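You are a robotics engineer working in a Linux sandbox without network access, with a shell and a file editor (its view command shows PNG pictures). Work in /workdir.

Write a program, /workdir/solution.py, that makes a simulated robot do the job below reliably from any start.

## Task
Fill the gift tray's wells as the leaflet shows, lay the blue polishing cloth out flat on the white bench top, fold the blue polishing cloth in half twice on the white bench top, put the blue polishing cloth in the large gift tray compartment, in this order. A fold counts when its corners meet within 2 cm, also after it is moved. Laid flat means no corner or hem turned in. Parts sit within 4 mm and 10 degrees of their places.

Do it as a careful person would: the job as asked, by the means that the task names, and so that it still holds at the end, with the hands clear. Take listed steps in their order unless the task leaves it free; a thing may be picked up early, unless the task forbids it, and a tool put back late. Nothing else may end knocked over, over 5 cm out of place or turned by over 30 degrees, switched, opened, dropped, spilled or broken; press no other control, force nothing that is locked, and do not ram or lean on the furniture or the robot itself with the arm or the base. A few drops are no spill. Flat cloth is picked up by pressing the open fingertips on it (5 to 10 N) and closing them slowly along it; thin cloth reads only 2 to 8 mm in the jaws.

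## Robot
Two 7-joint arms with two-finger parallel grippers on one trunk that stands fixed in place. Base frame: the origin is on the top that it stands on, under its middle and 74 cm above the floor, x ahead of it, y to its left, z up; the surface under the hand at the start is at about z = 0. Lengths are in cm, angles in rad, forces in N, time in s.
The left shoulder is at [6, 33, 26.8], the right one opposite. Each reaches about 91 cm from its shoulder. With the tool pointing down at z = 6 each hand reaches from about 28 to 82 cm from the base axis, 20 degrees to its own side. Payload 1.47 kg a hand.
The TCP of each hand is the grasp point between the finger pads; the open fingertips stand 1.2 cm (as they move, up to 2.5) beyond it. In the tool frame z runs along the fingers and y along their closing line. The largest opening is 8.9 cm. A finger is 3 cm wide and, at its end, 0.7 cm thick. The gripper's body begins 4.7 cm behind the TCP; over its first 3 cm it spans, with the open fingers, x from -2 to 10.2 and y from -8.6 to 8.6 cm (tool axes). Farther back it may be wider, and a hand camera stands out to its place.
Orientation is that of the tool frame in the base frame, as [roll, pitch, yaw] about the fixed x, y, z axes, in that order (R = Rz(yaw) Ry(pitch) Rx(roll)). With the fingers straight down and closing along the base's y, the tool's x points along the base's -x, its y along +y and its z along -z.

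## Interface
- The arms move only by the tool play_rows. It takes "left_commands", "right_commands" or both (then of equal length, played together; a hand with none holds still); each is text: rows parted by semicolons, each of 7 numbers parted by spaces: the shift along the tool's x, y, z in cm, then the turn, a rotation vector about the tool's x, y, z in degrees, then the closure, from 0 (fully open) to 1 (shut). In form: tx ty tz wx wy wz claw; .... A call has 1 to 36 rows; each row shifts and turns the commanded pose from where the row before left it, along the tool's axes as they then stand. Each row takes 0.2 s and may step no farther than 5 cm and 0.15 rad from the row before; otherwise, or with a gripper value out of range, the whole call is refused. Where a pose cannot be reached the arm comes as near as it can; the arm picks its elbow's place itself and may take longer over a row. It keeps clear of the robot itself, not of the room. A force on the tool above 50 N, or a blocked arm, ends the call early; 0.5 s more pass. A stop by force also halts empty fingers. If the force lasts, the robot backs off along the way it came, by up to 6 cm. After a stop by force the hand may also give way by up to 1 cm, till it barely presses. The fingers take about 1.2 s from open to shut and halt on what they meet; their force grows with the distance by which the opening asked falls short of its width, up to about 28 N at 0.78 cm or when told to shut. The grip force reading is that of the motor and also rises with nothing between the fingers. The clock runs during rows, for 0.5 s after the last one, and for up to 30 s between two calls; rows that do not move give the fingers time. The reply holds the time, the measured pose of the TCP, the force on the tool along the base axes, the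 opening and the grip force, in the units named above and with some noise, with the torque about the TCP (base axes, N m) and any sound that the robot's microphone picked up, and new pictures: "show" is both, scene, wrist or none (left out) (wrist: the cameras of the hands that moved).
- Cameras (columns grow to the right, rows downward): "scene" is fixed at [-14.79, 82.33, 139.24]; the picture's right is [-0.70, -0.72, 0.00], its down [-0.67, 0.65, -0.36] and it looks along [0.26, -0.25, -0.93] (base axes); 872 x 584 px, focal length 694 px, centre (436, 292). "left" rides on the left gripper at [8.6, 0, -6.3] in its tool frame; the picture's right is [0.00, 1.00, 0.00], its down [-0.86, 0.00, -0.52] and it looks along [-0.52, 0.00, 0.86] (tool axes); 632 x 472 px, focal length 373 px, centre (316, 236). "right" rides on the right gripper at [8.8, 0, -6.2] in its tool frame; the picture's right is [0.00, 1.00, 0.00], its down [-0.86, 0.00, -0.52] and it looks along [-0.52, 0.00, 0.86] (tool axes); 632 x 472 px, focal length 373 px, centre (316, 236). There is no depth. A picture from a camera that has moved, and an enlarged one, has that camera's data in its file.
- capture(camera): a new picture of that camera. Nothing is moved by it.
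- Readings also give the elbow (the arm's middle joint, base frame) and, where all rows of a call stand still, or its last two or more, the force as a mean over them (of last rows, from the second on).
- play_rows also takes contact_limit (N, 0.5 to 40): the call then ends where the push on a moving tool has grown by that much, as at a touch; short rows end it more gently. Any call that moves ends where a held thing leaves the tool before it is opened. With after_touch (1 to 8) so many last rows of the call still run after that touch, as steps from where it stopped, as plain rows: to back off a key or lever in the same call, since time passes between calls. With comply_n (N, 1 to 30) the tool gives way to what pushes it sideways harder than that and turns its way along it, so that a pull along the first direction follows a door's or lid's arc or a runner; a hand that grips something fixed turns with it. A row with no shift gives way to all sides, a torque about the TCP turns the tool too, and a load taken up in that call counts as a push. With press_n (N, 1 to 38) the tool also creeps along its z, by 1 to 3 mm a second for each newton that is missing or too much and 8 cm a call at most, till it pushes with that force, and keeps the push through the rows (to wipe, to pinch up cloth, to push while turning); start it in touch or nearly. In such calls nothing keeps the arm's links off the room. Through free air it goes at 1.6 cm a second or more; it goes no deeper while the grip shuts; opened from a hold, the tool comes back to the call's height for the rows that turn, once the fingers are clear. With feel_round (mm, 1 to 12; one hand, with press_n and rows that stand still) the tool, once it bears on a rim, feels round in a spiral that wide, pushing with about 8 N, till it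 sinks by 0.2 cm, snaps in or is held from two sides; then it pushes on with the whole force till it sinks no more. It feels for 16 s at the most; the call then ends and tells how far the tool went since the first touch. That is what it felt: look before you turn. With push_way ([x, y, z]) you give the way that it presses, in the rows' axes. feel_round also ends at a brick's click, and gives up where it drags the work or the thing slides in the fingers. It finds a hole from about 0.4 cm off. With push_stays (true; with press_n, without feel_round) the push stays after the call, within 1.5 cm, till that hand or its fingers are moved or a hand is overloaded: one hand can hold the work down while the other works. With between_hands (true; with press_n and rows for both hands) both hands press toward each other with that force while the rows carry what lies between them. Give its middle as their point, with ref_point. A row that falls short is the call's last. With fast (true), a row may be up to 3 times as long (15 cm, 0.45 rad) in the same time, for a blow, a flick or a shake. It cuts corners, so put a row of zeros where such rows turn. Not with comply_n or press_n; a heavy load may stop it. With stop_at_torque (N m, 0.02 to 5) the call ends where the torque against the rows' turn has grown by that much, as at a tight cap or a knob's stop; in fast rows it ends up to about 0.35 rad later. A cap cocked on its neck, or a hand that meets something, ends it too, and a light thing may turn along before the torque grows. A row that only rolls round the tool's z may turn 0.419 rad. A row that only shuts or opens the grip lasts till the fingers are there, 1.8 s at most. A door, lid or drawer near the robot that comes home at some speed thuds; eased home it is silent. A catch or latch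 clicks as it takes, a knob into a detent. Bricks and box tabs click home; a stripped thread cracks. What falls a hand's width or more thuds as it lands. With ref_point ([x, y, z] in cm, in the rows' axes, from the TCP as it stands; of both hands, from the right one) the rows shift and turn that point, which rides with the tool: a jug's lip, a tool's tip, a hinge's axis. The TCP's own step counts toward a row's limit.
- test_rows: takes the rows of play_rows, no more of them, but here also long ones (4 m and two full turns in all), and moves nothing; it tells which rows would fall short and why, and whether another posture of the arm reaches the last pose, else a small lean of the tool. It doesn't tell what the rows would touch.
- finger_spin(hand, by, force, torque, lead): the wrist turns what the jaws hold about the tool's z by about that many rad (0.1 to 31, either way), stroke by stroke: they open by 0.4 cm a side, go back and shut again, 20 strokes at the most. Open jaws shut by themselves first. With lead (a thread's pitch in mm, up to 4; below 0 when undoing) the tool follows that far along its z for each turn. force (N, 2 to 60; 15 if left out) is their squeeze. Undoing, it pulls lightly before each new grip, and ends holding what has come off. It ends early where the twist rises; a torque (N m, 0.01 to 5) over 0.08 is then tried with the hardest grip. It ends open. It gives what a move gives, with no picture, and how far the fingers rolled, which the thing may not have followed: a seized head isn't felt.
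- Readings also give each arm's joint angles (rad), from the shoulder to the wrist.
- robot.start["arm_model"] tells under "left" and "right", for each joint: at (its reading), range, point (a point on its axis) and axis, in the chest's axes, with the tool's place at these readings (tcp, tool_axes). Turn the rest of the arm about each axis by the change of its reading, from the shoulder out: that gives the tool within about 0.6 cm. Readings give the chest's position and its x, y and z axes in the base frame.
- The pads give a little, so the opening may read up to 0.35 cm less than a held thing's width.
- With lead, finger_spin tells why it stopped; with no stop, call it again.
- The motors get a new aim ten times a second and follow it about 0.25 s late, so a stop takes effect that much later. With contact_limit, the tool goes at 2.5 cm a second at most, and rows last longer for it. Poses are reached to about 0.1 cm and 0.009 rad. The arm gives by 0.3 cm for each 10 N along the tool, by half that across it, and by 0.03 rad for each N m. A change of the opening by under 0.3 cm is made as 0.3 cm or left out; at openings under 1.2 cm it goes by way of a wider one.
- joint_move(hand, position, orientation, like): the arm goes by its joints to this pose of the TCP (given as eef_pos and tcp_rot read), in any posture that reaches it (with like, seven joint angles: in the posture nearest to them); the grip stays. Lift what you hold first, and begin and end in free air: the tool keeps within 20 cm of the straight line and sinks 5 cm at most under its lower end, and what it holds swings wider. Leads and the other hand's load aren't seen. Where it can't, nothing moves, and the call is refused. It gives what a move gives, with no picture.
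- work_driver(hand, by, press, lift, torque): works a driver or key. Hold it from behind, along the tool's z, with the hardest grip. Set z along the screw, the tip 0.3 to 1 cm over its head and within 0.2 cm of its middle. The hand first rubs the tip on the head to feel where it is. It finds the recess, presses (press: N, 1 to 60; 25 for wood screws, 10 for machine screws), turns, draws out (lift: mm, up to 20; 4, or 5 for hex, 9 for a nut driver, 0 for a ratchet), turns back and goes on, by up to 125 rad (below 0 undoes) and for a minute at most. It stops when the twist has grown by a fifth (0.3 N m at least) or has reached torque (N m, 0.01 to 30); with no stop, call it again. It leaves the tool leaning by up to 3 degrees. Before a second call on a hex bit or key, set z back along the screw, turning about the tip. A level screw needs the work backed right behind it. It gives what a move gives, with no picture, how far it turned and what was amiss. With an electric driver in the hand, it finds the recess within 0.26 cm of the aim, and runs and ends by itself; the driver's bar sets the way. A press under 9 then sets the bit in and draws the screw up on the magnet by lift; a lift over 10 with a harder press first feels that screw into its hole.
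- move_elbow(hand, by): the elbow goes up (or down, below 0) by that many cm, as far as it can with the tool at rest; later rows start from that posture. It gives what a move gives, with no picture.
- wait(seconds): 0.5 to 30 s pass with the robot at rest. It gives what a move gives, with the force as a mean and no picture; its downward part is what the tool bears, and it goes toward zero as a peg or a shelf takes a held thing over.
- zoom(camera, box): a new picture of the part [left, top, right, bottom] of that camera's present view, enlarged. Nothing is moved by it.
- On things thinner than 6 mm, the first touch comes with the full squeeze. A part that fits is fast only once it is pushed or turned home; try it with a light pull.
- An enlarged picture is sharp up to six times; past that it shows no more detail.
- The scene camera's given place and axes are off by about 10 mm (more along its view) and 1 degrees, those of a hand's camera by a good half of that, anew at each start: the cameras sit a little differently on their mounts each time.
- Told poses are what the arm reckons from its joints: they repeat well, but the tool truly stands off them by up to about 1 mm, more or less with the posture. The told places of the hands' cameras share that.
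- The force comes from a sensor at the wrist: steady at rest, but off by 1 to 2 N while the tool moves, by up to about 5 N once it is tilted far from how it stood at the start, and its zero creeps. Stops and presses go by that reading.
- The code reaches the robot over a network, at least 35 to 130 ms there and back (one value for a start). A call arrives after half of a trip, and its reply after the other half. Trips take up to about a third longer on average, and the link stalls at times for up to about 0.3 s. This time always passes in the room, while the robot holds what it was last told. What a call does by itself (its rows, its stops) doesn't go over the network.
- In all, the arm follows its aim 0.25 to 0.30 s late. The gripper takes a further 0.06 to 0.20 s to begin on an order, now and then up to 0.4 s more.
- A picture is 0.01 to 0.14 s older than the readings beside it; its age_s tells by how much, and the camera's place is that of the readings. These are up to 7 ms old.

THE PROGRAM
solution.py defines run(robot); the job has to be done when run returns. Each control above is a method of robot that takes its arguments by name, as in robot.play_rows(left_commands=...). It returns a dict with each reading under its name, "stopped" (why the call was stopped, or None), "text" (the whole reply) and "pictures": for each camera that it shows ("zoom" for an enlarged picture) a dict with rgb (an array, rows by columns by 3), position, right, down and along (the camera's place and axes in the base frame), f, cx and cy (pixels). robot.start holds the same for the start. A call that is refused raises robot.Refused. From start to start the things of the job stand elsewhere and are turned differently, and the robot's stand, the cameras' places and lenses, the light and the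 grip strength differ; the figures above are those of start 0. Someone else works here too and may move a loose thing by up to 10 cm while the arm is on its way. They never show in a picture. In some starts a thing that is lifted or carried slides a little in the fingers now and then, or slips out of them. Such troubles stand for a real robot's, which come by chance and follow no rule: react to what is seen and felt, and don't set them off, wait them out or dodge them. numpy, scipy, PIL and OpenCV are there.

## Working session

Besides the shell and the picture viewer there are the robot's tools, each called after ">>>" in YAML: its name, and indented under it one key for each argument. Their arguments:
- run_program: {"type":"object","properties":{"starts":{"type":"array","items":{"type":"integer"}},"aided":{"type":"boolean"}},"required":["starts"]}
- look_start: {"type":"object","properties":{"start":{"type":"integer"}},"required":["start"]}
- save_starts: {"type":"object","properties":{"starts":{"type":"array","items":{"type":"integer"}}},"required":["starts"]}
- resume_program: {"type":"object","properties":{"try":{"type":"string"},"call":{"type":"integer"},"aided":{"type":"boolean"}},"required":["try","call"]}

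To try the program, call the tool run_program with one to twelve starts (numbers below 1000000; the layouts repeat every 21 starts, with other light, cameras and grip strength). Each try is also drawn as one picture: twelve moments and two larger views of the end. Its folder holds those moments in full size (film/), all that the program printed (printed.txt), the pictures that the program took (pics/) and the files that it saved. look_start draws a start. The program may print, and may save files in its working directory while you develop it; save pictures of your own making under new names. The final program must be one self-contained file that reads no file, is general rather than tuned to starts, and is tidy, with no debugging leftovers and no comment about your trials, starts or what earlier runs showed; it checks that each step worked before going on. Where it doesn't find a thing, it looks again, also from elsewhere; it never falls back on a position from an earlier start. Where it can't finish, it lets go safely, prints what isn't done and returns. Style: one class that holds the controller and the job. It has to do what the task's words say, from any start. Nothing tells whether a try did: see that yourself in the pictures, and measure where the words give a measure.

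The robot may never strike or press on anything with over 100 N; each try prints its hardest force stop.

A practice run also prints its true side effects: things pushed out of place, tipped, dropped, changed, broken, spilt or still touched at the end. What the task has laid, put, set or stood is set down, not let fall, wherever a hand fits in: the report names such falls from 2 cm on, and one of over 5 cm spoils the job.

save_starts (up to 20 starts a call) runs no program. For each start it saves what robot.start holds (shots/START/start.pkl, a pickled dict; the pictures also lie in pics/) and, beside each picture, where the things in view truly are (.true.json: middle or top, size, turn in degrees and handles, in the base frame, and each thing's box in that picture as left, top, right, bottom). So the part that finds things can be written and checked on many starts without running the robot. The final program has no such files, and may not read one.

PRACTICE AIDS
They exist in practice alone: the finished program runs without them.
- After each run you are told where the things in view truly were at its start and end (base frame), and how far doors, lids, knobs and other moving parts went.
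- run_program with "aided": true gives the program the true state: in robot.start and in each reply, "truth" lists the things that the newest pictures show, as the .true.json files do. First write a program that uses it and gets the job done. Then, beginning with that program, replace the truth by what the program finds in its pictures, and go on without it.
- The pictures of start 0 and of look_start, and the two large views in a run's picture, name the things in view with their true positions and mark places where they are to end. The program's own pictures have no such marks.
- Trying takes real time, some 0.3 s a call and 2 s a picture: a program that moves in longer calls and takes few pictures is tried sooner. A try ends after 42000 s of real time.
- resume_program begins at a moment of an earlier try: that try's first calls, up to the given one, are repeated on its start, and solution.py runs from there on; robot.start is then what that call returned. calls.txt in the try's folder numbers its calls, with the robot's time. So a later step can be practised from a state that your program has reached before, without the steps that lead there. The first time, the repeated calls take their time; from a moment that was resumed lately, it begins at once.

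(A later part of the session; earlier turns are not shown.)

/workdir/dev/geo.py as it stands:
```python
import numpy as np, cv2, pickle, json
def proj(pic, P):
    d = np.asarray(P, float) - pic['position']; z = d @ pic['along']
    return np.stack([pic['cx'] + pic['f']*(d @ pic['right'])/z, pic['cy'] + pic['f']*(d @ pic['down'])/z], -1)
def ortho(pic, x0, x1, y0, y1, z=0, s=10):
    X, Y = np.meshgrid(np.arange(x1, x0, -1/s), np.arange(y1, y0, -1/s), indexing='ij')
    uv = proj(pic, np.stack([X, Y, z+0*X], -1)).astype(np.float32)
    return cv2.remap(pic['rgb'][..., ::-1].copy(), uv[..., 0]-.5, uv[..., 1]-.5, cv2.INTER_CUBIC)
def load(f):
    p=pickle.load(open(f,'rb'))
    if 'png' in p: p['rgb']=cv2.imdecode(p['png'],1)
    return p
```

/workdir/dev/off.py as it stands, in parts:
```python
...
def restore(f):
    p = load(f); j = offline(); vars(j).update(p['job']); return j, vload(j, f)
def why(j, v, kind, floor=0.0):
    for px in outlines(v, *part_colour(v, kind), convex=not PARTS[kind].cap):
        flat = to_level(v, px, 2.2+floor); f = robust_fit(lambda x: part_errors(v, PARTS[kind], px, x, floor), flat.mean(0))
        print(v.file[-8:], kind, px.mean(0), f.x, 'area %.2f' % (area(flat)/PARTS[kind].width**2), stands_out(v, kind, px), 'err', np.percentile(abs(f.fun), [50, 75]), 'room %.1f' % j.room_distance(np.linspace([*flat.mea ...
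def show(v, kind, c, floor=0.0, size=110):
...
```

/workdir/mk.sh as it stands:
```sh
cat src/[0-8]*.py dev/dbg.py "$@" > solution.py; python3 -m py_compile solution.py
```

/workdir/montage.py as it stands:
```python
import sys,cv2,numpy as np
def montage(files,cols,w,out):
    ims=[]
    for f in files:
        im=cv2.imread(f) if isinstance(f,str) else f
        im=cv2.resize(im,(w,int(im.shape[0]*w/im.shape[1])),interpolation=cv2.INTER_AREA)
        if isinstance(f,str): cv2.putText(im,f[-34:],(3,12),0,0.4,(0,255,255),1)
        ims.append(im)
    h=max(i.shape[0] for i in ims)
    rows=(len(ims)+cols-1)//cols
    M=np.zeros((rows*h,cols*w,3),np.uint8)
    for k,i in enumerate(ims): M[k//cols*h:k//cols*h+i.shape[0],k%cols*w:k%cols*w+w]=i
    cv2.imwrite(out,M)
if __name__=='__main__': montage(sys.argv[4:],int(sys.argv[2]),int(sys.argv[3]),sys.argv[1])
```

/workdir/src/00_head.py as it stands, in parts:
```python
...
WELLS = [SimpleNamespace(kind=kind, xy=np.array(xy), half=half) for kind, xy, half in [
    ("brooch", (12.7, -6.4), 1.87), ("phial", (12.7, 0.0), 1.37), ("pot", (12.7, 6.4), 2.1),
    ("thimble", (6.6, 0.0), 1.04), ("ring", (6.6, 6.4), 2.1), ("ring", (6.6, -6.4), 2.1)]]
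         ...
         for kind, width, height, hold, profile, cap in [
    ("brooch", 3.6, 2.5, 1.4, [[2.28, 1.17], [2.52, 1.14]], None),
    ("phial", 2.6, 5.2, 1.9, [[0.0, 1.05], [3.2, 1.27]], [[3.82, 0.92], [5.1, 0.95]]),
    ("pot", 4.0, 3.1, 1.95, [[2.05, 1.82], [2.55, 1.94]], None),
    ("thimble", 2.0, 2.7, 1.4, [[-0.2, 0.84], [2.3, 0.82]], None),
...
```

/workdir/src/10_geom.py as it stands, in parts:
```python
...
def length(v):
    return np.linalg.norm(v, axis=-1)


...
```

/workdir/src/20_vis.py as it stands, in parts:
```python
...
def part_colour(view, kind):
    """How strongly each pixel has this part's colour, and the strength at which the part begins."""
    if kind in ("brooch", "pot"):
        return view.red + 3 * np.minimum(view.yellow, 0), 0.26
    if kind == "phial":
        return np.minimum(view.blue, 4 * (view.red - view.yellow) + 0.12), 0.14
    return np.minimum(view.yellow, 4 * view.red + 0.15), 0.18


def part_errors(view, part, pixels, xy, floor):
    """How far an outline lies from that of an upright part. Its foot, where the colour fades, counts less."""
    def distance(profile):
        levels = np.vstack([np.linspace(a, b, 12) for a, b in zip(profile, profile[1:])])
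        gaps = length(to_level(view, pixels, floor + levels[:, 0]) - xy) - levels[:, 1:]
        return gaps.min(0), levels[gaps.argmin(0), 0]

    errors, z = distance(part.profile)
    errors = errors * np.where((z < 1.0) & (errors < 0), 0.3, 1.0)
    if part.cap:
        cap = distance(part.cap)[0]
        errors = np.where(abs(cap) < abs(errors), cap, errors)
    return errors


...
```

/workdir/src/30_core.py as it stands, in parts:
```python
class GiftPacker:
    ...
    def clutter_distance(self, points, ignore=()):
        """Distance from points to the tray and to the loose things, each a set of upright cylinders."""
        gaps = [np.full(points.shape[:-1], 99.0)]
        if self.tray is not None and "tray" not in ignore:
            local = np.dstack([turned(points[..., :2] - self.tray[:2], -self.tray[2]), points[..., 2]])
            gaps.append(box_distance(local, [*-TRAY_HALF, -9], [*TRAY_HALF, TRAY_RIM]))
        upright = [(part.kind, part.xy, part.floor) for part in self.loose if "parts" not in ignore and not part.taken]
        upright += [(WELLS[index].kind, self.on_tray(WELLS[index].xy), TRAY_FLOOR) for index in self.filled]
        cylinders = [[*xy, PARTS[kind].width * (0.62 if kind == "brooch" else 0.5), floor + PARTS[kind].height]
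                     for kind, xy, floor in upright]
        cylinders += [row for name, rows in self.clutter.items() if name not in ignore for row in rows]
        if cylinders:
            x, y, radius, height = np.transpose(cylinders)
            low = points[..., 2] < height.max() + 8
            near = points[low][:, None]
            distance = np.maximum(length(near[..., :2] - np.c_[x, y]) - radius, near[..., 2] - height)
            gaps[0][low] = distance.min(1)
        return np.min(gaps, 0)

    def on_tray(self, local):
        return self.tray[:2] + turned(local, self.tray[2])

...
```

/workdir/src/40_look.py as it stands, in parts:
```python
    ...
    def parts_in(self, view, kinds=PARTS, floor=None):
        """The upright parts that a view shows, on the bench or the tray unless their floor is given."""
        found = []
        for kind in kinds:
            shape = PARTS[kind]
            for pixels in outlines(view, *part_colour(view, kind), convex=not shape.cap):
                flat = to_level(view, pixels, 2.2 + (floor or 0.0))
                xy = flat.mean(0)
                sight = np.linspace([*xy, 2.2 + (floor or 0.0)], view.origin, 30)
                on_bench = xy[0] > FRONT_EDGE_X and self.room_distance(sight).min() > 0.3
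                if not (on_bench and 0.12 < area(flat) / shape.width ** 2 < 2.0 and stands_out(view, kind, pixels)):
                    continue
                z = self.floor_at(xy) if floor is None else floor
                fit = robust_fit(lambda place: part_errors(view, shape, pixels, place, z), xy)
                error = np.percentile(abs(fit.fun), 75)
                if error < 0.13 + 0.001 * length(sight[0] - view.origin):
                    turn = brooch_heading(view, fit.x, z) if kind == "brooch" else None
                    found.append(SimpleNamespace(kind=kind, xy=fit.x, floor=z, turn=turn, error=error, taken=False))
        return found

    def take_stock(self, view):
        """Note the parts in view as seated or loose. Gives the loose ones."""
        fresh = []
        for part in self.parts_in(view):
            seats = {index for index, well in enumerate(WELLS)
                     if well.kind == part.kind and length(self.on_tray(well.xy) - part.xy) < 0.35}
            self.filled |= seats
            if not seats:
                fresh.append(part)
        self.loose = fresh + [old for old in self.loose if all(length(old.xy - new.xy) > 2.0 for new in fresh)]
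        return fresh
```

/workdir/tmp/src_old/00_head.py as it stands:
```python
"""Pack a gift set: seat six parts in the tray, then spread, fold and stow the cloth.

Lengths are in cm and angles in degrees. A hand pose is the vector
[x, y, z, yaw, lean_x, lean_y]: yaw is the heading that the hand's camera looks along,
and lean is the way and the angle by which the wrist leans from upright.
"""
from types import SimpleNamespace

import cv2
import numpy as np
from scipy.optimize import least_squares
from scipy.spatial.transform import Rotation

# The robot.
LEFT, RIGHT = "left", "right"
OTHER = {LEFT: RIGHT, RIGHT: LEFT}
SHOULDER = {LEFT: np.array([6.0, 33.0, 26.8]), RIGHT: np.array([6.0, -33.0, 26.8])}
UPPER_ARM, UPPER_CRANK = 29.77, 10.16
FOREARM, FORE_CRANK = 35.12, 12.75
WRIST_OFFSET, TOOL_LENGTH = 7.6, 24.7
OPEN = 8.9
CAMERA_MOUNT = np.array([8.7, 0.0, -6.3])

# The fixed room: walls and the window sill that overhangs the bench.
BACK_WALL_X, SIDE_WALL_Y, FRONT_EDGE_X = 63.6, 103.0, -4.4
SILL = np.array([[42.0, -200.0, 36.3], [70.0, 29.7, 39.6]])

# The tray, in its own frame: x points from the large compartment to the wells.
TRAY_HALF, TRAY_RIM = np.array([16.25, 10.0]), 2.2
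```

```bash
cd /workdir && cat dev/tp.py; for n in 13 14 15 17 22 25 27; do echo "## e$n"; cat dev/e$n.py; done
```

```text
def pinch(j, h, p, w=4.0, f=7, rows=None):
    j.travel(h, raised(p, 7), opening=w)
    j.move(h, raised(p, 3.6), step=2)
    j.play({h: j.steps([j.pose(h), raised(p, 1.8)], 0.3)}, contact_limit=3)
    j.grip(h, 0, rows or int(w/0.4), press_n=f)
    return j.width(h) > 0.05
P = lambda *a: np.array((list(a)+[0, 0])[:6], float)
def both(j, *W, step=2.5):
    m = mboth(j, [[j.pose(LEFT), j.pose(RIGHT)], *W]); LOG('margin', round(m, 1))
    if m < -0.7: raise RuntimeError('margin')
    j.move_both(*W, step=step)
def pair(x, y, z, d, a=-20, yl=-100, yr=-100, ll=0, lr=0):
    c = np.array([x, y]); n = toward(a+90)*d/2
    return [P(*(c+n), z, yl, *(ll*toward(a))), P(*(c-n), z, yr, *(lr*toward(a)))]
A0 = -21.0; C0 = np.array([34.0, 25.0])
def by_tip(xy, z, yaw, lean=(0, 0)):
    p = pose_at(xy, z, yaw, lean); p[:3] -= fingertip(0.2)*axes_of(p)[:, 2]; return p
def lane(u, z, d, yaws, ll=0, lr=0, v=0, a=A0, c0=C0):
    c = c0+u*toward(a)+v*toward(a+90); n = toward(a+90)*d/2
    return [by_tip(c+n, z, a+yaws[0], ll*toward(a)), by_tip(c-n, z, a+yaws[1], lr*toward(a))]
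def unpinch(j, ways, w=4.6, down=True):
    if down: j.play({h: np.linspace(j.pose(h), raised(j.pose(h), 2.0), 5)[1:] for h in ways}, contact_limit=3)
    W = np.r_[0, 0, 0, np.linspace(0, w, 5)[1:], w]
    j.play({h: j.pose(h)-np.outer(np.r_[0, W[:-1]]/2, P(*toward(a), 0, 0)) for h, a in ways.items()}, W, press_n=4)
def pinch2(j, spots, w=4.6, tab=1.1, f=8):
    todo = dict(spots)
    for attempt in range(3):
        at = {h: P(*(np.array(c[:2])+(tab+w/2)*toward(a)), 3.4, yaw) for h, (c, a, yaw) in todo.items()}
        for h, p in at.items():
            if not attempt: j.travel(h, raised(p, 3.6), opening=w)
        j.play({h: np.array([p]*2) for h, p in at.items()}, w)
        j.play({h: j.steps([raised(p, 3.4), raised(p, 1.6)], 0.3) for h, p in at.items()}, contact_limit=3)
        W = np.r_[w, w, np.linspace(w, 1.2, int((w-1.2)/0.4)+1), 0, 0, 0]
        j.play({h: j.pose(h)+np.outer((w-np.r_[w, W[:-1]])/2, P(*toward(spots[h][1]), 0, 0)) for h in at}, W, press_n=f)
        todo = {h: v for h, v in todo.items() if j.width(h) < 0.14}
        if not todo: return True
        LOG('MISS', list(todo))
        unpinch(j, {h: v[1] for h, v in todo.items()}, w, False); w += 0.4
        for h in todo: j.move(h, raised(j.pose(h), 3.6))
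    return False
def look(s, j):
    j.travel(RIGHT, P(27, -4, 24, -120))
    j.travel(LEFT, P(34, 42, 36, -90, 0, -18), opening=8.9); s.capture(camera=LEFT); return s.cloth()
def fold_path(c, a, half=14.1, inset=2.6, d=None, top=7.0):
    u = half-inset; d = d or 2*u-0.4
    L = lambda uu, z, k, ll=0, lr=0: lane(uu, z, d, (-45-90*k, -135+90*k), ll, lr, 0, a, np.array(c))
    return [L(u, 0.3, 0), L(u-1.5, 2.2, 0, -12, -15), L(u-6, top-1.5, 0.1, -18, -18), L(0, top, 0.4), L(-u+5, top-2, 0.8), L(-u, 2.5, 1), L(-u, 0.8, 1)]
def mboth(j, W):
    W = np.array(W); return j.margin({LEFT: W[:, 0], RIGHT: W[:, 1]})
def ik(h, p, q3):
    az = np.radians(heading(p[:2]-SHOULDER[h][:2]))*JOINT_SENSE[h][0]
    def res(q):
        o, f = link_frames(h, q); return np.r_[o[7]-p[:3], 20*(f[7]-axes_of(p)).ravel(), 20*(q[2]-q3)]
    q7 = -JOINT_SENSE[h][0]*np.radians(p[3]-heading(p[:2]-SHOULDER[h][:2])+180)
    return least_squares(res, [az-q3, 0, q3, 2, 0, 1, q7]).x
def put(j, h, p, q3):
    j.now[h+'_joint angles'] = ik(h, p, q3); j.now[h+'_eef_pos'] = p[:3]; j.now[h+'_tcp_rot'] = Rotation.from_matrix(axes_of(p)).as_euler('xyz')
def reset(j, h, p, q3):
    j.now.update(j.robot.joint_move(hand=h, position=p[:3].tolist(), orientation=Rotation.from_matrix(axes_of(p)).as_euler('xyz').tolist(), like=ik(h, p, q3).tolist()))
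def fold_away(c, a, half=14.2, inset=2.7, top=7.0):
    u = half-inset; d = 2*u-0.4
    L = lambda uu, z, k, ll=0, lr=0: lane(uu, z, d, (-135+90*k, -45-90*k), ll, lr, 0, a, np.array(c))
    return [L(-u, 0.3, 0), L(-u+1.5, 2.2, 0), L(-u+6, top-1.5, 0.1), L(0, top, 0.4, -8, 0), L(u-5, top-2, 0.8, -12, -10), L(u, 2.2, 1, -8, -8), L(u, 0.8, 1)]
def bite(j, spots, w=4.4, f=8):
    at = {h: P(*(np.array(c[:2])+(b-w/2)*toward(a)), 4.0, yaw) for h, (c, a, yaw, b) in spots.items()}
    for h, p in at.items(): j.travel(h, p, opening=w)
    j.play({h: j.steps([raised(p, 3.7), raised(p, 1.6)], 0.3) for h, p in at.items()}, contact_limit=3)
    W = np.r_[w, w, np.linspace(w, 1.2, int((w-1.2)/0.4)+1), 0, 0, 0]
    j.play({h: j.pose(h)+np.outer((w-np.r_[w, W[:-1]])/2, P(*toward(spots[h][1]), 0, 0)) for h in at}, W, press_n=f)
def rel(s, j, idx, dirs):
    C = s.cloth()
    for h in idx:
        p = j.pose(h); LOG('   REL', h, np.round(turned(C[idx[h], :2]-p[:2], -dirs[h]), 1), round(C[idx[h], 2]-(p[2]-2.5), 1), 'w', j.width(h))
    return C
def fold1(s, j, C):
    c = C[:, :2].mean(0); a = heading(C[0]+C[1]-C[2]-C[3]); LOG(c, a)
    spots = {LEFT: [C[3], a-45, a-135, 2.7], RIGHT: [C[2], a+45, a-45, 2.7]}; todo = dict(spots)
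    for k in range(4):
        bite(j, todo, 3.8+0.5*k)
        todo = {h: v for h, v in todo.items() if j.width(h) < 0.1}
        if not todo: break
        for h, v in todo.items():
            LOG('MISS', h); v[3] += 0.5; j.move(h, raised(j.pose(h), 4.5)); s.capture(camera=h); v[0] = s.cloth()[3 if h == LEFT else 2]
    A = {h: j.pose(h) for h in SHOULDER}
    B = {LEFT: C[0, :2]+(spots[LEFT][3]-0.2)*toward(a-135), RIGHT: C[1, :2]+(spots[RIGHT][3]-0.2)*toward(a+135)}
    W = [[by_tip(A[h][:2]+t*(B[h]-A[h][:2]), z, A[h][3]+k*sg, l*toward(a)) for h, sg, l in ((LEFT, 90, ll), (RIGHT, -90, lr))]
         for t, z, k, ll, lr in [(0.06, 2.2, 0, 0, 0), (0.26, 6, 0.1, 0, 0), (0.5, 7.5, 0.4, -8, 0), (0.78, 5, 0.8, -12, -10), (1, 2.2, 1, -8, -8), (1, 1.3, 1, -3, -3)]]
    both(j, *W, step=1.8); s.capture(camera=LEFT); s.capture(camera=RIGHT); s.cloth()
    out = {LEFT: a+45, RIGHT: a-45}
    k = np.linspace(0, 1, 7)
    j.play({h: j.pose(h)+np.outer(k*2.2, P(*toward(b), 0, 0)) for h, b in out.items()}, np.minimum(k*5, 3)); s.capture(camera=LEFT); s.capture(camera=RIGHT); s.cloth()
    j.move_both([j.pose(h)+P(-1, 0, 3, 0, -12, 0) for h in SHOULDER])
def fold2_path(A, B, a):
    n = toward(a-90); x = np.array([1., 0])
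    return [by_tip(A[:2]+t*(B-A[:2]), z, A[3], l*n+lx*x) for t, z, l, lx in [(0, 0.2, 0, 0), (0.05, 2.0, 0, -13), (0.26, 6.5, 10, -20), (0.5, 8, 22, -10), (0.78, 6, 30, 0), (1, 3.0, 35, 0), (1, 2.0, 35, 0)]]
def outline(s, h, z=0.5):
    p = s.capture(camera=h)['pictures'][h]; im = cv2.GaussianBlur(p['rgb'].astype(np.float32), (0, 0), 0.8)
    m = ((im[..., 2]-im[..., 0])/(im[..., 2]+im[..., 0]+12) > 0.15).astype(np.uint8)
    c = max(cv2.findContours(m, 0, 1)[0], key=cv2.contourArea)[:, 0]+0.5
    d = np.c_[(c-[p['cx'], p['cy']])/p['f'], np.ones(len(c))] @ np.array([p['right'], p['down'], p['along']]); o = np.array(p['position'])
    return o[:2]+d[:, :2]*((z-o[2])/d[:, 2])[:, None]
def rect(s, h, a):
    o = outline(s, h); r = cv2.minAreaRect(o.astype(np.float32)); a += wrap(r[2]-a, 90); size = np.ptp(turned(o, -a), axis=0); LOG('RECT', r[0], a, size); return np.array(r[0]), a, size
def jaw_pose(inner, z, out, yaw, w, drop, most=8.0):
    t = min(most, np.degrees(drop/(w+0.7))); p = P(*inner, z, yaw, *(t*toward(out)))
    p[:3] += w/2*np.r_[np.cos(np.radians(t))*toward(out), -np.sin(np.radians(t))]-fingertip(w)*axes_of(p)[:, 2]
    return p
def scoop(j, spots, w, drop, f=6):
    J = lambda h, ww, z=0: jaw_pose(np.array(spots[h][0][:2])+spots[h][3]*toward(spots[h][1]), drop+z, spots[h][1]+180, spots[h][2], ww, drop)
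    for h in spots: j.travel(h, J(h, w, 1.8), opening=w)
    j.play({h: j.steps([J(h, w, 1.5), J(h, w, -0.4)], 0.25) for h in spots}, contact_limit=3)
    j.play({h: np.array([j.pose(h)]*3) for h in spots}, press_n=f)
    W = np.r_[w, w, np.linspace(w, 1.2, int((w-1.2)/0.4)+1), 0, 0, 0]
    j.play({h: np.array([J(h, v, j.pose(h)[2]-J(h, w)[2]) for v in np.r_[w, w, W[:-2]]]) for h in spots}, W, press_n=f)
def tipw(xy, z, yaw, lean, w):
    p = pose_at(xy, z, yaw, lean); A = axes_of(p); p[:3] -= fingertip(w)*A[:, 2]; p[2] += 1.5*abs(A[2, 0]); return p
def slide(j, W, w, f=4):
    j.travel(LEFT, W[0]+P(0, 0, 2.5, 0), opening=w)
    j.play({LEFT: j.steps([W[0]+P(0, 0, 2, 0), W[0]-P(0, 0, 0.5, 0)], 0.25)}, contact_limit=3)
    dz = j.pose(LEFT)[2]-W[0][2]; m = j.margin({LEFT: np.array(W)}); LOG('margin', m, 'dz', dz)
    if m < -0.7: raise RuntimeError('margin')
    j.play({LEFT: j.steps([W[0], W[0], W[0], *W], 2.0, 5)+P(0, 0, dz, 0)}, press_n=f)
    j.move(LEFT, j.pose(LEFT)+P(0, 0, 3, 0))
def test(j, h, W):
    poses = np.vstack([j.pose(h), j.steps([j.pose(h), *W], 8, 25)]); axes = axes_of(poses)
    t = np.c_[np.einsum("nij,ni->nj", axes[:-1], np.diff(poses[:, :3], axis=0)), Rotation.from_matrix(axes[:-1].transpose(0, 2, 1) @ axes[1:]).as_rotvec(degrees=True), np.zeros(len(poses)-1)]
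    j.robot.test_rows(**{h+'_commands': ';'.join(' '.join(f'{v:.3f}' for v in r) for r in t)})
## e13
def run(robot):
    s, j = begin(robot)
    j.move(RIGHT, P(47.2, 11.8, 3.4, -100), step=2); s.capture(camera=RIGHT); C = s.cloth()
    a = heading(C[1,:2]-C[0,:2])+42
    ok = pinch(j, LEFT, P(*(C[0,:2]+2.7*toward(a)), 0, a-90), 3.6); s.capture(camera=LEFT); s.cloth()
    if not ok: return
    d = length(j.pose(LEFT)[:2]-j.pose(RIGHT)[:2]); LOG(d)
    def pair(x, y, z, lean=0, yl=-100, d=20.5): return [P(x, y, z, yl), P(*([x, y]+d*toward(-100)), z, -100, *(lean*toward(170)))]
    j.move_both([P(34, 28, 6, -100), P(43, 12, 6, -100, -15, 0)], [P(32, 36, 16, -100), P(33, 16, 16, -100)], pair(25, 42, 31))
    s.capture(camera=RIGHT); s.capture(camera='scene'); s.cloth()
    W = [pair(25, 42, 31), pair(36, 40, 21, 15), pair(50, 37.5, 7, 30, -70), pair(54, 37, 3.4, 30, -60)]
    S = j.steps([np.array(w) for w in W], 1); LOG(j.margin(LEFT, S[:, 0]), j.margin(RIGHT, S[:, 1]))
    j.move_both(*W[1:]); s.capture(camera=RIGHT); s.capture(camera=LEFT); s.cloth()
    j.grip(LEFT, 3.5); j.grip(RIGHT, 3.5); j.move(LEFT, raised(j.pose(LEFT), 8)); j.move(RIGHT, raised(j.pose(RIGHT), 7))
    j.travel(RIGHT, P(28, -15, 26, -120))
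    j.travel(LEFT, P(34, 36, 36, -90, 5, -10)); s.capture(camera=LEFT); s.capture(camera='scene'); s.cloth()
## e14
def run(robot):
    s, j = begin(robot)
    d = 28.1
    both(j, pair(24.5, 31, 26, d), pair(41, 24.8, 7, d, lr=-10), pair(45, 23.4, 3.4, d, ll=-10))
    j.grip(LEFT, 3.5); j.move(LEFT, P(47, 37, 8, -100, -10, 0)); j.travel(LEFT, P(34, 38, 32, -90, 0, -10)); s.capture(camera=LEFT); C = s.cloth()
    a = heading(C[1,:2]-C[0,:2])+42
    ok = pinch(j, LEFT, P(*(C[0,:2]+2.7*toward(a)), 0, a-90), 3.6); s.capture(camera=LEFT); s.cloth()
    if not ok: return
    d = length(j.pose(LEFT)[:2]-j.pose(RIGHT)[:2]); LOG(d); d = 20.5
    both(j, [P(31, 28, 6, -100), P(37, 11, 6, -100)], [P(31, 36, 16, -100), P(30, 16, 16, -100)], pair(23, 33, 31, d))
    s.capture(camera=RIGHT); s.capture(camera='scene'); s.cloth()
    both(j, pair(31, 30, 22, d, lr=-10), pair(42, 26, 7, d, lr=-20, ll=-10), pair(45.5, 24.8, 3.4, d, lr=-20, ll=-10)); s.capture(camera=RIGHT); s.capture(camera=LEFT); s.cloth()
    j.grip(LEFT, 3.5); j.grip(RIGHT, 3.5); both(j, pair(43, 25.7, 7, d, lr=-20, ll=-10), pair(35, 28, 10, d))
    j.travel(RIGHT, P(28, -15, 26, -120))
    j.travel(LEFT, P(34, 40, 36, -90, 0, -10)); s.capture(camera=LEFT); s.capture(camera='scene'); s.cloth()
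## e15
def ways():
    Y = (-135, -45); d = 18.0
    return ([lane(-3, 6, d, Y), lane(3, 20, d, Y, -20, -25, 2), lane(14, 24, d, Y, -42, -57, 3)],
      [lane(14, 21.5, d, Y, -42, -57, 3), lane(9, 20, d, Y, -30, -42, 2.5), lane(-3, 10, d, Y, 0, 0, 1), lane(-10, 2, d, Y, 5, 5, 0.5), lane(-10.5, 0.6, d, Y, 0, 0, 0.5)],
      [lane(-12, 3, d+3, Y, 0, 0, 0.5), lane(-8, 10, d+3, Y)])
def run(robot):
    s, j = begin(robot); j.opening = {LEFT: 0, RIGHT: 0}; W = ways()
    both(j, *W[0]); s.capture(camera='scene'); s.capture(camera=LEFT); s.cloth()
    both(j, *W[1]); s.capture(camera=RIGHT); s.capture(camera=LEFT); s.cloth()
    unpinch(j, {LEFT: A0-45, RIGHT: A0+45}); s.capture(camera=RIGHT); s.capture(camera=LEFT)
    j.move_both(*W[2])
    look(s, j)
## e17
def run(robot):
    s, j = begin(robot); C = s.cloth()[:, :2]; j.travel(RIGHT, P(27, -4, 24, -120)); reset(j, RIGHT, P(27, -4, 24, -120), -0.2)
    a = heading(C[1]-C[3]); pl = C[3]+3.0*toward(a); pr = C[1]-5*toward(a)
    L = P(*pl, 3.4, a-90); R = P(*pr, 3.4, a-90)
    j.travel(LEFT, raised(L, 6), opening=1.5); j.travel(RIGHT, raised(R, 3.6), opening=1.5)
    both(j, [L, R])
    j.play({LEFT: j.steps([L, raised(L, 1.8)], 0.3), RIGHT: j.steps([R, raised(R, 1.8)], 0.3)}, contact_limit=3)
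    L, R = j.pose(LEFT), j.pose(RIGHT); b = A0-45
    L2 = P(*(C0-17.3*toward(b)), L[2], b-90); R2 = P(*(C0+15.3*toward(b)), R[2], b-90)
    k = np.r_[0, 0, 0, np.linspace(0, 1, 10)]
    j.play({LEFT: L+np.outer(k, L2-L), RIGHT: R+np.outer(k, R2-R)}, press_n=3.5)
    both(j, [raised(j.pose(h), 5) for h in SHOULDER])
    look(s, j)
## e22
def run(robot):
    s, j = begin(robot); s.capture(camera=LEFT); C = s.cloth()[:, :2]
    a = heading(C[0]+C[3]-C[1]-C[2])-90
    j.travel(LEFT, P(34, 46, 30, -120))
    o = toward(a-45); p = P(*(C[2]-2.5*o), 3.5, a-135)
    j.travel(RIGHT, p+P(0, 0, 0.8, 0), opening=0); j.move(RIGHT, p, p+P(*(2.5*o), -0.1, 0), step=0.7); s.capture(camera=RIGHT); s.cloth()
    j.play({RIGHT: j.steps([j.pose(RIGHT), raised(j.pose(RIGHT), 2.2)], 0.3)}, contact_limit=6); j.rest(1.0); s.capture(camera=RIGHT); s.cloth()
    j.move(RIGHT, j.pose(RIGHT)+P(-1, 0, 3, 0, -12, 0)); s.capture(camera=RIGHT); s.cloth()
    j.travel(RIGHT, P(30, -30, 24, -150))
    e = (C[0]+C[3])/2-5.5*toward(a); g = (C[1]+C[2])/2-5.5*toward(a)
    bite(j, {LEFT: (e, a-90, a-180, 3.6)}, 5.2); s.capture(camera=LEFT); s.cloth()
    W = fold2_path(j.pose(LEFT), g+3.2*toward(a+90), a)
    m = j.margin({LEFT: np.array(W)}); LOG('margin', m)
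    if m < -0.7: return
    j.move(LEFT, *W[:4], step=1.8); s.capture(camera=LEFT); s.cloth()
    j.move(LEFT, *W[4:], step=1.8); s.capture(camera=LEFT); s.cloth()
    k = np.linspace(0, 1, 7)
    j.play({LEFT: j.pose(LEFT)+np.outer(k, P(*(3*toward(a-90)), 0.6, 0))}, np.minimum(k*5, 3)); s.capture(camera=LEFT); s.cloth()
    j.move(LEFT, j.pose(LEFT)+P(*(2*toward(a-90)), 3, 0)); s.capture(camera=LEFT)
    j.travel(LEFT, P(34, 42, 36, -90, 0, -18), opening=8.9); s.capture(camera=LEFT); s.cloth()
## e25
def run(robot):
    s, j = begin(robot); c, a, size = rect(s, LEFT, -20)
    tray = j.tray = np.array([14.2, 76, 1.0]); j.leaflet = np.array([42.5, 76, -3])
    T = lambda x, y, yaw, l=0, w=5: tipw((x, y), 0.3, yaw, (0, l), w)
    slide(j, [T(*c, a-90), T(35, 35, -150), T(26, 47.5, -180)], 5)
    j.travel(LEFT, P(26, 48, 20, -90, 0, 10), opening=8.9); c, a, size = rect(s, LEFT, 0); s.cloth()
    slide(j, [T(*c, a-90, 25), T(-8+size[0]/2, 47.5, -90, 25)], 5)
    j.travel(LEFT, P(-3, 50, 20, -90, 0, 20), opening=8.9); c, a, size = rect(s, LEFT, 0); s.cloth(); s.capture(camera='scene')
    G = lambda x, z, l: by_tip((x, c[1]), z, -90, (-l, 0))
    W = [G(-12, 8, 60), G(-12, 1.5, 78), G(-5.0, 0.2, 78)]
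    test(j, LEFT, W)
    j.move(LEFT, *W[:2], opening=5); s.capture(camera=LEFT); j.play({LEFT: j.steps([j.pose(LEFT), W[2]], 1)}, contact_limit=4); s.capture(camera=LEFT)
    j.grip(LEFT, 0); s.capture(camera=LEFT); s.cloth()
    j.move(LEFT, G(-3.5, 6, 55), by_tip((-1, 51), 14, -90, (-20, 10)), P(0, 62, 21, -90), step=2.5); s.capture(camera=LEFT); s.cloth()
    c = tray[:2]+turned([-6.25, 0], tray[2]); yaw = tray[2]-90; o = toward(tray[2]+180)
    j.move(LEFT, P(*(c-6*o), 20, yaw), by_tip(c-7*o, 12, yaw), step=3); s.capture(camera=LEFT); s.cloth()
    j.move(LEFT, by_tip(c-2.5*o, 9, yaw, 15*o), by_tip(c+1.5*o, 5, yaw, 32*o), by_tip(c+3.6*o, 1.6, yaw, 45*o), step=1.5); s.capture(camera=LEFT); s.cloth()
    p = j.pose(LEFT); A = axes_of(p); p1 = p+P(*(0.9*A[:, 1]), 0); p2 = p1+P(*(3.5*o), 1.5, 0)
    j.play({LEFT: np.array([p, (p+p1)/2, p1, p1, *j.steps([p1, p2, p2+P(*o, 4, 0)], 1)])}, 1.8); s.capture(camera=LEFT); s.cloth()
    j.move(LEFT, P(*c, 22, yaw), opening=8.9); s.capture(camera=LEFT); s.cloth()
## e27
@guarded
def run(robot):
    s, j = begin(robot); j.clutter = {}
    trace('held_place', 'pick_up', 'insert', 'track_tray', 'calibrate')
    j.find_bearings(); j.fill_wells()
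    LOG('FILLED', j.filled)
```

```bash
cd /workdir && cat tmp/w3.py; cat > tmp/x.py <<'E'
exec(open('dev/off.py').read())
for n in (87,90,96,105):
    j,v=restore(glob.glob('runs/047_start0/c%03d.pkl'%n)[0]); why(j,v,'pot',0.45)
    print([ (t['name'],t.get('middle',t.get('top'))) for t in v.truth or [] if 'pot' in t['name']], j.on_tray(WELLS[2].xy))
E
python3 tmp/x.py
```

```text
exec(open('dev/off.py').read()); cal=pickle.load(open('tmp/cal.pkl','rb')); O={}; ims={}
for d,(tray,mount) in cal.items():
    j=offline(); j.mount[LEFT][:]=mount; V=[vload(j,f) for f in sorted(glob.glob(d+'/c*.pkl'))]
    for v in V[3:]:
        for t in v.truth:
            k=KIND.get(t['name'])
            if not k: continue
            c=to_pixels(v,np.array(t['centre']))
            for px in outlines(v,*part_colour(v,k),not PARTS[k].cap):
                if length(px.mean(0)-c)<30 and area(px)>300:
                    O.setdefault(k,[]).append((v,px,np.array(t['centre'][:2])))
                    if 0: print('yaw err',wrap(brooch_heading(v,fit_part(v,k,px,0)[0],0)-t['yaw'],90).round(1),area(px))
                    if abs(c[0]-316)<40 and abs(c[1]-200)<60:
                        c=np.round(c); im=cv2.resize(cv2.getRectSubPix(v.rgb[...,::-1].copy(),(130,130),tuple(c-.5)),None,fx=2,fy=2,interpolation=cv2.INTER_CUBIC)
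                        for q in px: cv2.circle(im,tuple(((q-c+65)*2).astype(int)),1,(255,0,255))
                        ims.setdefault(k,[]).append(im)
montage([i for k in ims for i in (ims[k]*6)[::1+len(ims[k])//12][:6]],6,220,'tmp/a.png')

for k,L in O.items():
    part=PARTS[k]; p0=np.array(part.profile+(part.cap or []))
    fits=[robust_fit(lambda x: part_errors(v,part,px,x,0),to_level(v,px,2.2).mean(0)) for v,px,c in L]
    E=np.array([np.r_[turned(f.x-c,-heading(c-v.origin[:2])),np.percentile(abs(f.fun),75)] for f,(v,px,c) in zip(fits,L)]); good=E[:,2]<0.15
    print(k,len(L),good.sum(),'err mean',E[good].mean(0),'sd',E[good].std(0),'bad',E[~good,2])
    L=[l for l,g in zip(L,good) if g][::1+len(L)//30]
    def res(x):
        p=x[:p0.size].reshape(-1,2); D=x[p0.size:].reshape(-1,2); q=SimpleNamespace(profile=p[:2],cap=list(p[2:]))
        return np.concatenate([part_errors(v,q,px,c+dd,0) for (v,px,c),dd in zip(L,D)]+[0.7*D.ravel(),0.2*(p-p0).ravel()])
    f=robust_fit(res,np.r_[p0.ravel(),np.zeros(2*len(L))]); print('   ',f.x[:p0.size],np.percentile(abs(f.fun),[50,80]),f.x[p0.size:].std())
c087.pkl pot [317.87 179.75] [35.63 87.08] area 0.90 True err [0.08 0.27] room 6.2
[] [35.59 87.2 ]
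c090.pkl pot [291.04 388.27] [127.03  61.02] area 3.88 True err [2.4  7.78] room -68.6
c090.pkl pot [342.15 358.04] [105.62  74.65] area 0.99 True err [1.01 1.96] room -40.9
c090.pkl pot [428.72 258.98] [59.76 85.59] area 0.32 True err [0.24 0.94] room -9.0
c090.pkl pot [267.79 250.63] [56.91 60.85] area 0.21 True err [0.29 0.95] room -10.5
c090.pkl pot [364.12 133.29] [37.05 74.71] area 0.29 True err [0.38 1.09] room 6.7
c090.pkl pot [490.35 129.18] [35.42 87.18] area 1.03 True err [0.17 0.52] room 6.0
[] [35.59 87.2 ]
c096.pkl pot [596.05 406.62] [54.1  60.01] area 0.13 True err [0.27 0.85] room -7.4
c096.pkl pot [462.85 282.98] [36.48 73.82] area 0.27 True err [0.51 1.12] room 6.8
c096.pkl pot [615.59 272.19] [54.27 76.65] area 0.04 True err [0.19 0.52] room -8.2
c096.pkl pot [469.28 166.43] [35.51 87.6 ] area 0.90 True err [0.18 0.33] room 6.1
[] [35.59 87.2 ]
c105.pkl pot [519.13 203.15] [36.98 74.78] area 0.28 True err [0.44 1.07] room 6.5
c105.pkl pot [530.32  73.66] [35.73 87.6 ] area 0.93 True err [0.23 0.33] room 6.1
[] [35.59 87.2 ]
```

```bash
cd /workdir && cat > tmp/x.py <<'E'
exec(open('dev/off.py').read()); ims=[]
for n in (87,90,96,105):
    j,v=restore(glob.glob('runs/047_start0/c%03d.pkl'%n)[0]); ims.append(show(v,'pot',j.on_tray(WELLS[2].xy),0.45,130))
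montage(ims,4,330,'tmp/b.png')
E
python3 tmp/x.py; python3 tmp/w3.py
```

```text
ring 80 64 err mean [-0.02 -0.01  0.04] sd [0.06 0.05 0.02] bad [0.4  0.48 0.54 0.21 0.37 0.38 0.38 0.4  0.27 0.32 0.37 0.37 0.37 0.46 0.56 0.52]
    [2.49 2.01 2.61 2.01] [0.02 0.03] 0.051890275631000626
thimble 23 23 err mean [-0.03 -0.02  0.03] sd [0.06 0.04 0.01] bad []
    [-0.18  0.88  2.29  0.83] [0.01 0.02] 0.05203517405065685
pot 29 16 err mean [-0.05 -0.02  0.08] sd [0.08 0.05 0.03] bad [0.24 0.41 0.28 0.22 0.19 0.32 0.21 0.31 0.29 0.23 0.65 0.21 0.22]
    [1.88 1.86 2.57 1.96] [0.02 0.04] 0.0561731112423944
phial 31 27 err mean [-0.02 -0.03  0.05] sd [0.13 0.08 0.02] bad [0.31 0.32 0.18 0.15]
    [-0.21  0.98  3.2   1.27  3.85  0.91  5.1   0.97] [0.02 0.04] 0.06500732116350204
brooch 13 13 err mean [-0.01  0.    0.06] sd [0.09 0.05 0.02] bad []
    [2.39 1.22 2.49 1.16] [0.02 0.03] 0.06598180332090245
```

View /workdir/tmp/b.png

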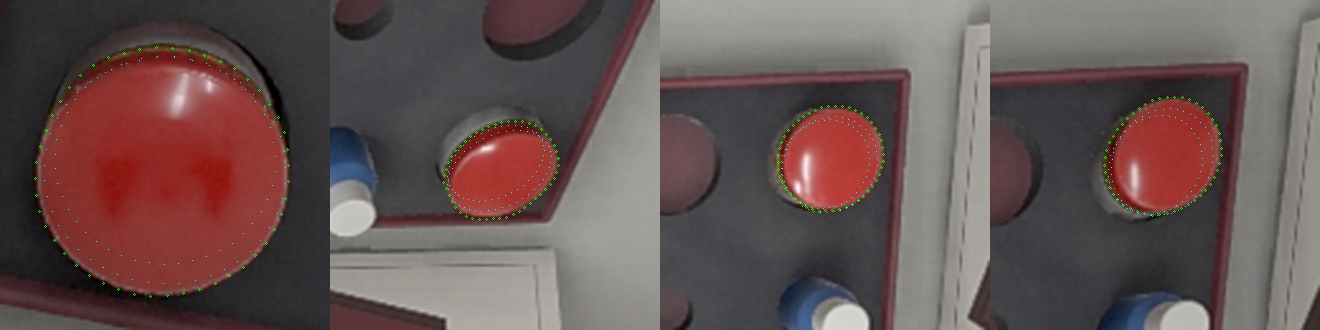

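View /workdir/tmp/a.png

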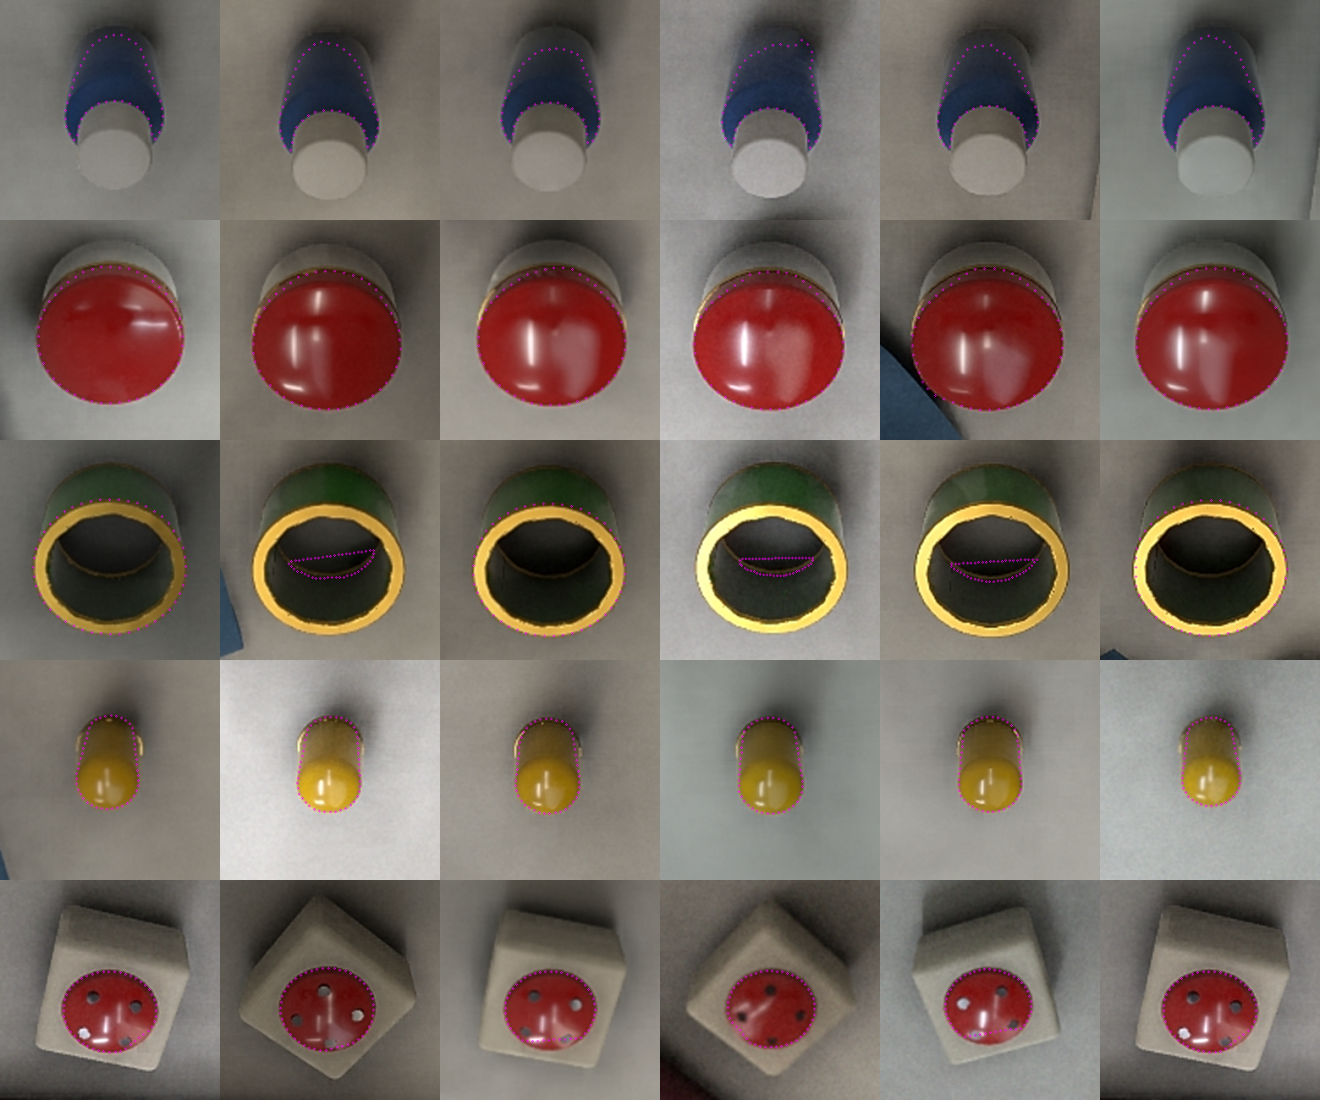

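```bash
cd /workdir && cat > tmp/x.py <<'E'
exec(open('dev/off.py').read()); ims=[]
j,v=restore('runs/047_start0/c087.pkl')
for y in list(range(124,140))+list(range(222,234)): print(y, v.rgb[y,318], '%.2f %.2f'%(v.red[y,318],v.yellow[y,318]))
E
python3 tmp/x.py; ls runs/047_start0 | head -30 | tr '\n' ' '
```

```text
124 [38 31 31] 0.09 -0.02
125 [37 31 31] 0.07 -0.02
126 [39 35 35] 0.04 -0.02
127 [47 44 44] 0.03 -0.01
128 [57 53 50] 0.05 0.02
129 [28 18  9] 0.14 0.12
130 [51 28 14] 0.25 0.23
131 [69 33 17] 0.34 0.24
132 [65 16  7] 0.49 0.22
133 [68 11  8] 0.63 0.10
134 [74 11 10] 0.68 0.03
135 [79  9  8] 0.69 0.02
136 [94 16 14] 0.65 0.02
137 [106  24  22] 0.57 0.02
138 [122  41  37] 0.50 0.02
139 [124  43  39] 0.47 0.01
222 [99 28 26] 0.51 0.02
223 [99 30 26] 0.51 0.03
224 [97 28 24] 0.50 0.03
225 [96 29 27] 0.47 0.02
226 [91 35 32] 0.39 0.02
227 [88 51 48] 0.30 0.01
228 [31 13 12] 0.29 0.00
229 [7 0 2] 0.20 -0.02
230 [7 5 6] 0.07 -0.03
231 [8 8 8] 0.05 -0.02
232 [11  7  8] 0.11 -0.04
233 [20 10 12] 0.22 -0.06
c003.pkl c006.pkl c009.pkl c012.pkl c015.pkl c018.pkl c021.pkl c024.pkl c027.pkl c033.pkl c037.pkl c045.pkl c048.pkl c054.pkl c058.pkl c066.pkl c069.pkl c075.pkl c079.pkl c087.pkl c090.pkl c093.pkl c096.pkl c099.pkl c102.pkl c105.pkl c108.pkl c111.pkl c114.pkl calls.txt 
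```

```bash
cd /workdir && python3 - <<'E'
import re
p='src/20_vis.py'; s=open(p).read()
s=s.replace("return view.red + 3 * np.minimum(view.yellow, 0), 0.26","return view.red - np.maximum(view.yellow, -3 * view.yellow), 0.26")
s=s.replace('''    """How far an outline lies from that of an upright part. Its foot, where the colour fades, counts less."""
    def distance(profile):
        levels = np.vstack([np.linspace(a, b, 12) for a, b in zip(profile, profile[1:])])
''','''    """How far an outline lies from that of an upright part.

    Its foot, where the colour fades, counts less; over the dark tray the colour bleeds outward.
    """
    bleed = (floor > 0) * 1.7 * length(view.origin - [*xy, 2.0]) / view.focal

    def distance(profile):
        levels = np.linspace(*profile, 12)
''')
s=s.replace("errors, z = distance(part.profile)\n","errors, z = distance(np.add(part.profile, [0, bleed]))\n")
open(p,'w').write(s)
p='src/30_core.py'; s=open(p).read()
s=s.replace(' and not part.taken]',']'); open(p,'w').write(s)
p='src/40_look.py'; s=open(p).read()
s=s.replace(', error=error, taken=False','')
s=s.replace("part.xy) < 0.35}","part.xy) < 0.45}")
open(p,'w').write(s)
E
cat > tmp/x.py <<'E'
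exec(open('dev/off.py').read())
for n in (87,90,96,105):
    j,v=restore(glob.glob('runs/047_start0/c%03d.pkl'%n)[0]); why(j,v,'pot',0.45); why(j,v,'phial',0.45)
print(j.on_tray(WELLS[1].xy))
E
python3 tmp/x.py | grep -v 'room -'; python3 tmp/w3.py
```

```text
c087.pkl pot [317.76 180.39] [35.61 87.29] area 0.88 True err [0.06 0.09] room 6.2
c090.pkl pot [364.09 133.28] [37.26 74.75] area 0.28 True err [0.46 1.21] room 6.7
c090.pkl pot [490.39 129.34] [35.72 87.34] area 1.02 True err [0.07 0.1 ] room 6.0
c090.pkl phial [425.11 127.93] [35.94 80.92] area 1.22 True err [0.05 0.09] room 6.7
c096.pkl pot [462.83 283.01] [36.63 73.62] area 0.27 True err [0.56 1.28] room 6.8
c096.pkl pot [469.67 166.28] [35.64 87.46] area 0.88 True err [0.03 0.06] room 6.1
c096.pkl phial [461.94 226.2 ] [35.81 80.93] area 0.78 True err [0.04 0.08] room 6.8
c105.pkl pot [519.11 203.15] [37.24 74.83] area 0.27 True err [0.49 1.23] room 6.5
c105.pkl pot [530.62  73.58] [35.68 87.42] area 0.92 True err [0.03 0.04] room 6.1
c105.pkl phial [331.36 447.68] [15.3  44.45] area 0.14 False err [0.16 0.31] room 7.6
c105.pkl phial [352.96 440.79] [18.12 45.77] area 0.31 False err [0.17 0.32] room 10.3
c105.pkl phial [520.87 141.59] [35.89 80.98] area 0.92 True err [0.04 0.07] room 6.6
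[35.8 80.8]
ring 80 64 err mean [-0.02 -0.01  0.04] sd [0.06 0.05 0.02] bad [0.4  0.48 0.54 0.21 0.37 0.38 0.38 0.4  0.27 0.32 0.37 0.37 0.37 0.46 0.56 0.52]
    [2.49 2.01 2.61 2.01] [0.02 0.03] 0.051890275631000626
thimble 23 23 err mean [-0.03 -0.02  0.03] sd [0.06 0.04 0.01] bad []
    [-0.18  0.88  2.29  0.83] [0.01 0.02] 0.05203517405065685
pot 29 23 err mean [-0.04 -0.02  0.07] sd [0.07 0.05 0.03] bad [0.26 0.17 0.39 0.16 0.16 0.69]
    [2.   1.87 2.58 1.95] [0.02 0.04] 0.061036836781769715
phial 31 27 err mean [-0.02 -0.03  0.05] sd [0.13 0.08 0.02] bad [0.31 0.32 0.18 0.15]
    [-0.21  0.98  3.2   1.27  3.85  0.91  5.1   0.97] [0.02 0.04] 0.06500732116350204
brooch 13 12 err mean [0.02 0.   0.07] sd [0.05 0.05 0.02] bad [0.18]
    [2.4  1.21 2.53 1.1 ] [0.02 0.03] 0.05324008277950835
```

```bash
cd /workdir && sed -i 's/\[\[2.05, 1.82\], \[2.55, 1.94\]\]/[[2.0, 1.87], [2.58, 1.95]]/; s/\[\[2.28, 1.17\], \[2.52, 1.14\]\]/[[2.38, 1.2], [2.53, 1.11]]/' src/00_head.py && sh mk.sh dev/tp.py dev/e27.py
```

```text
(no output)
```

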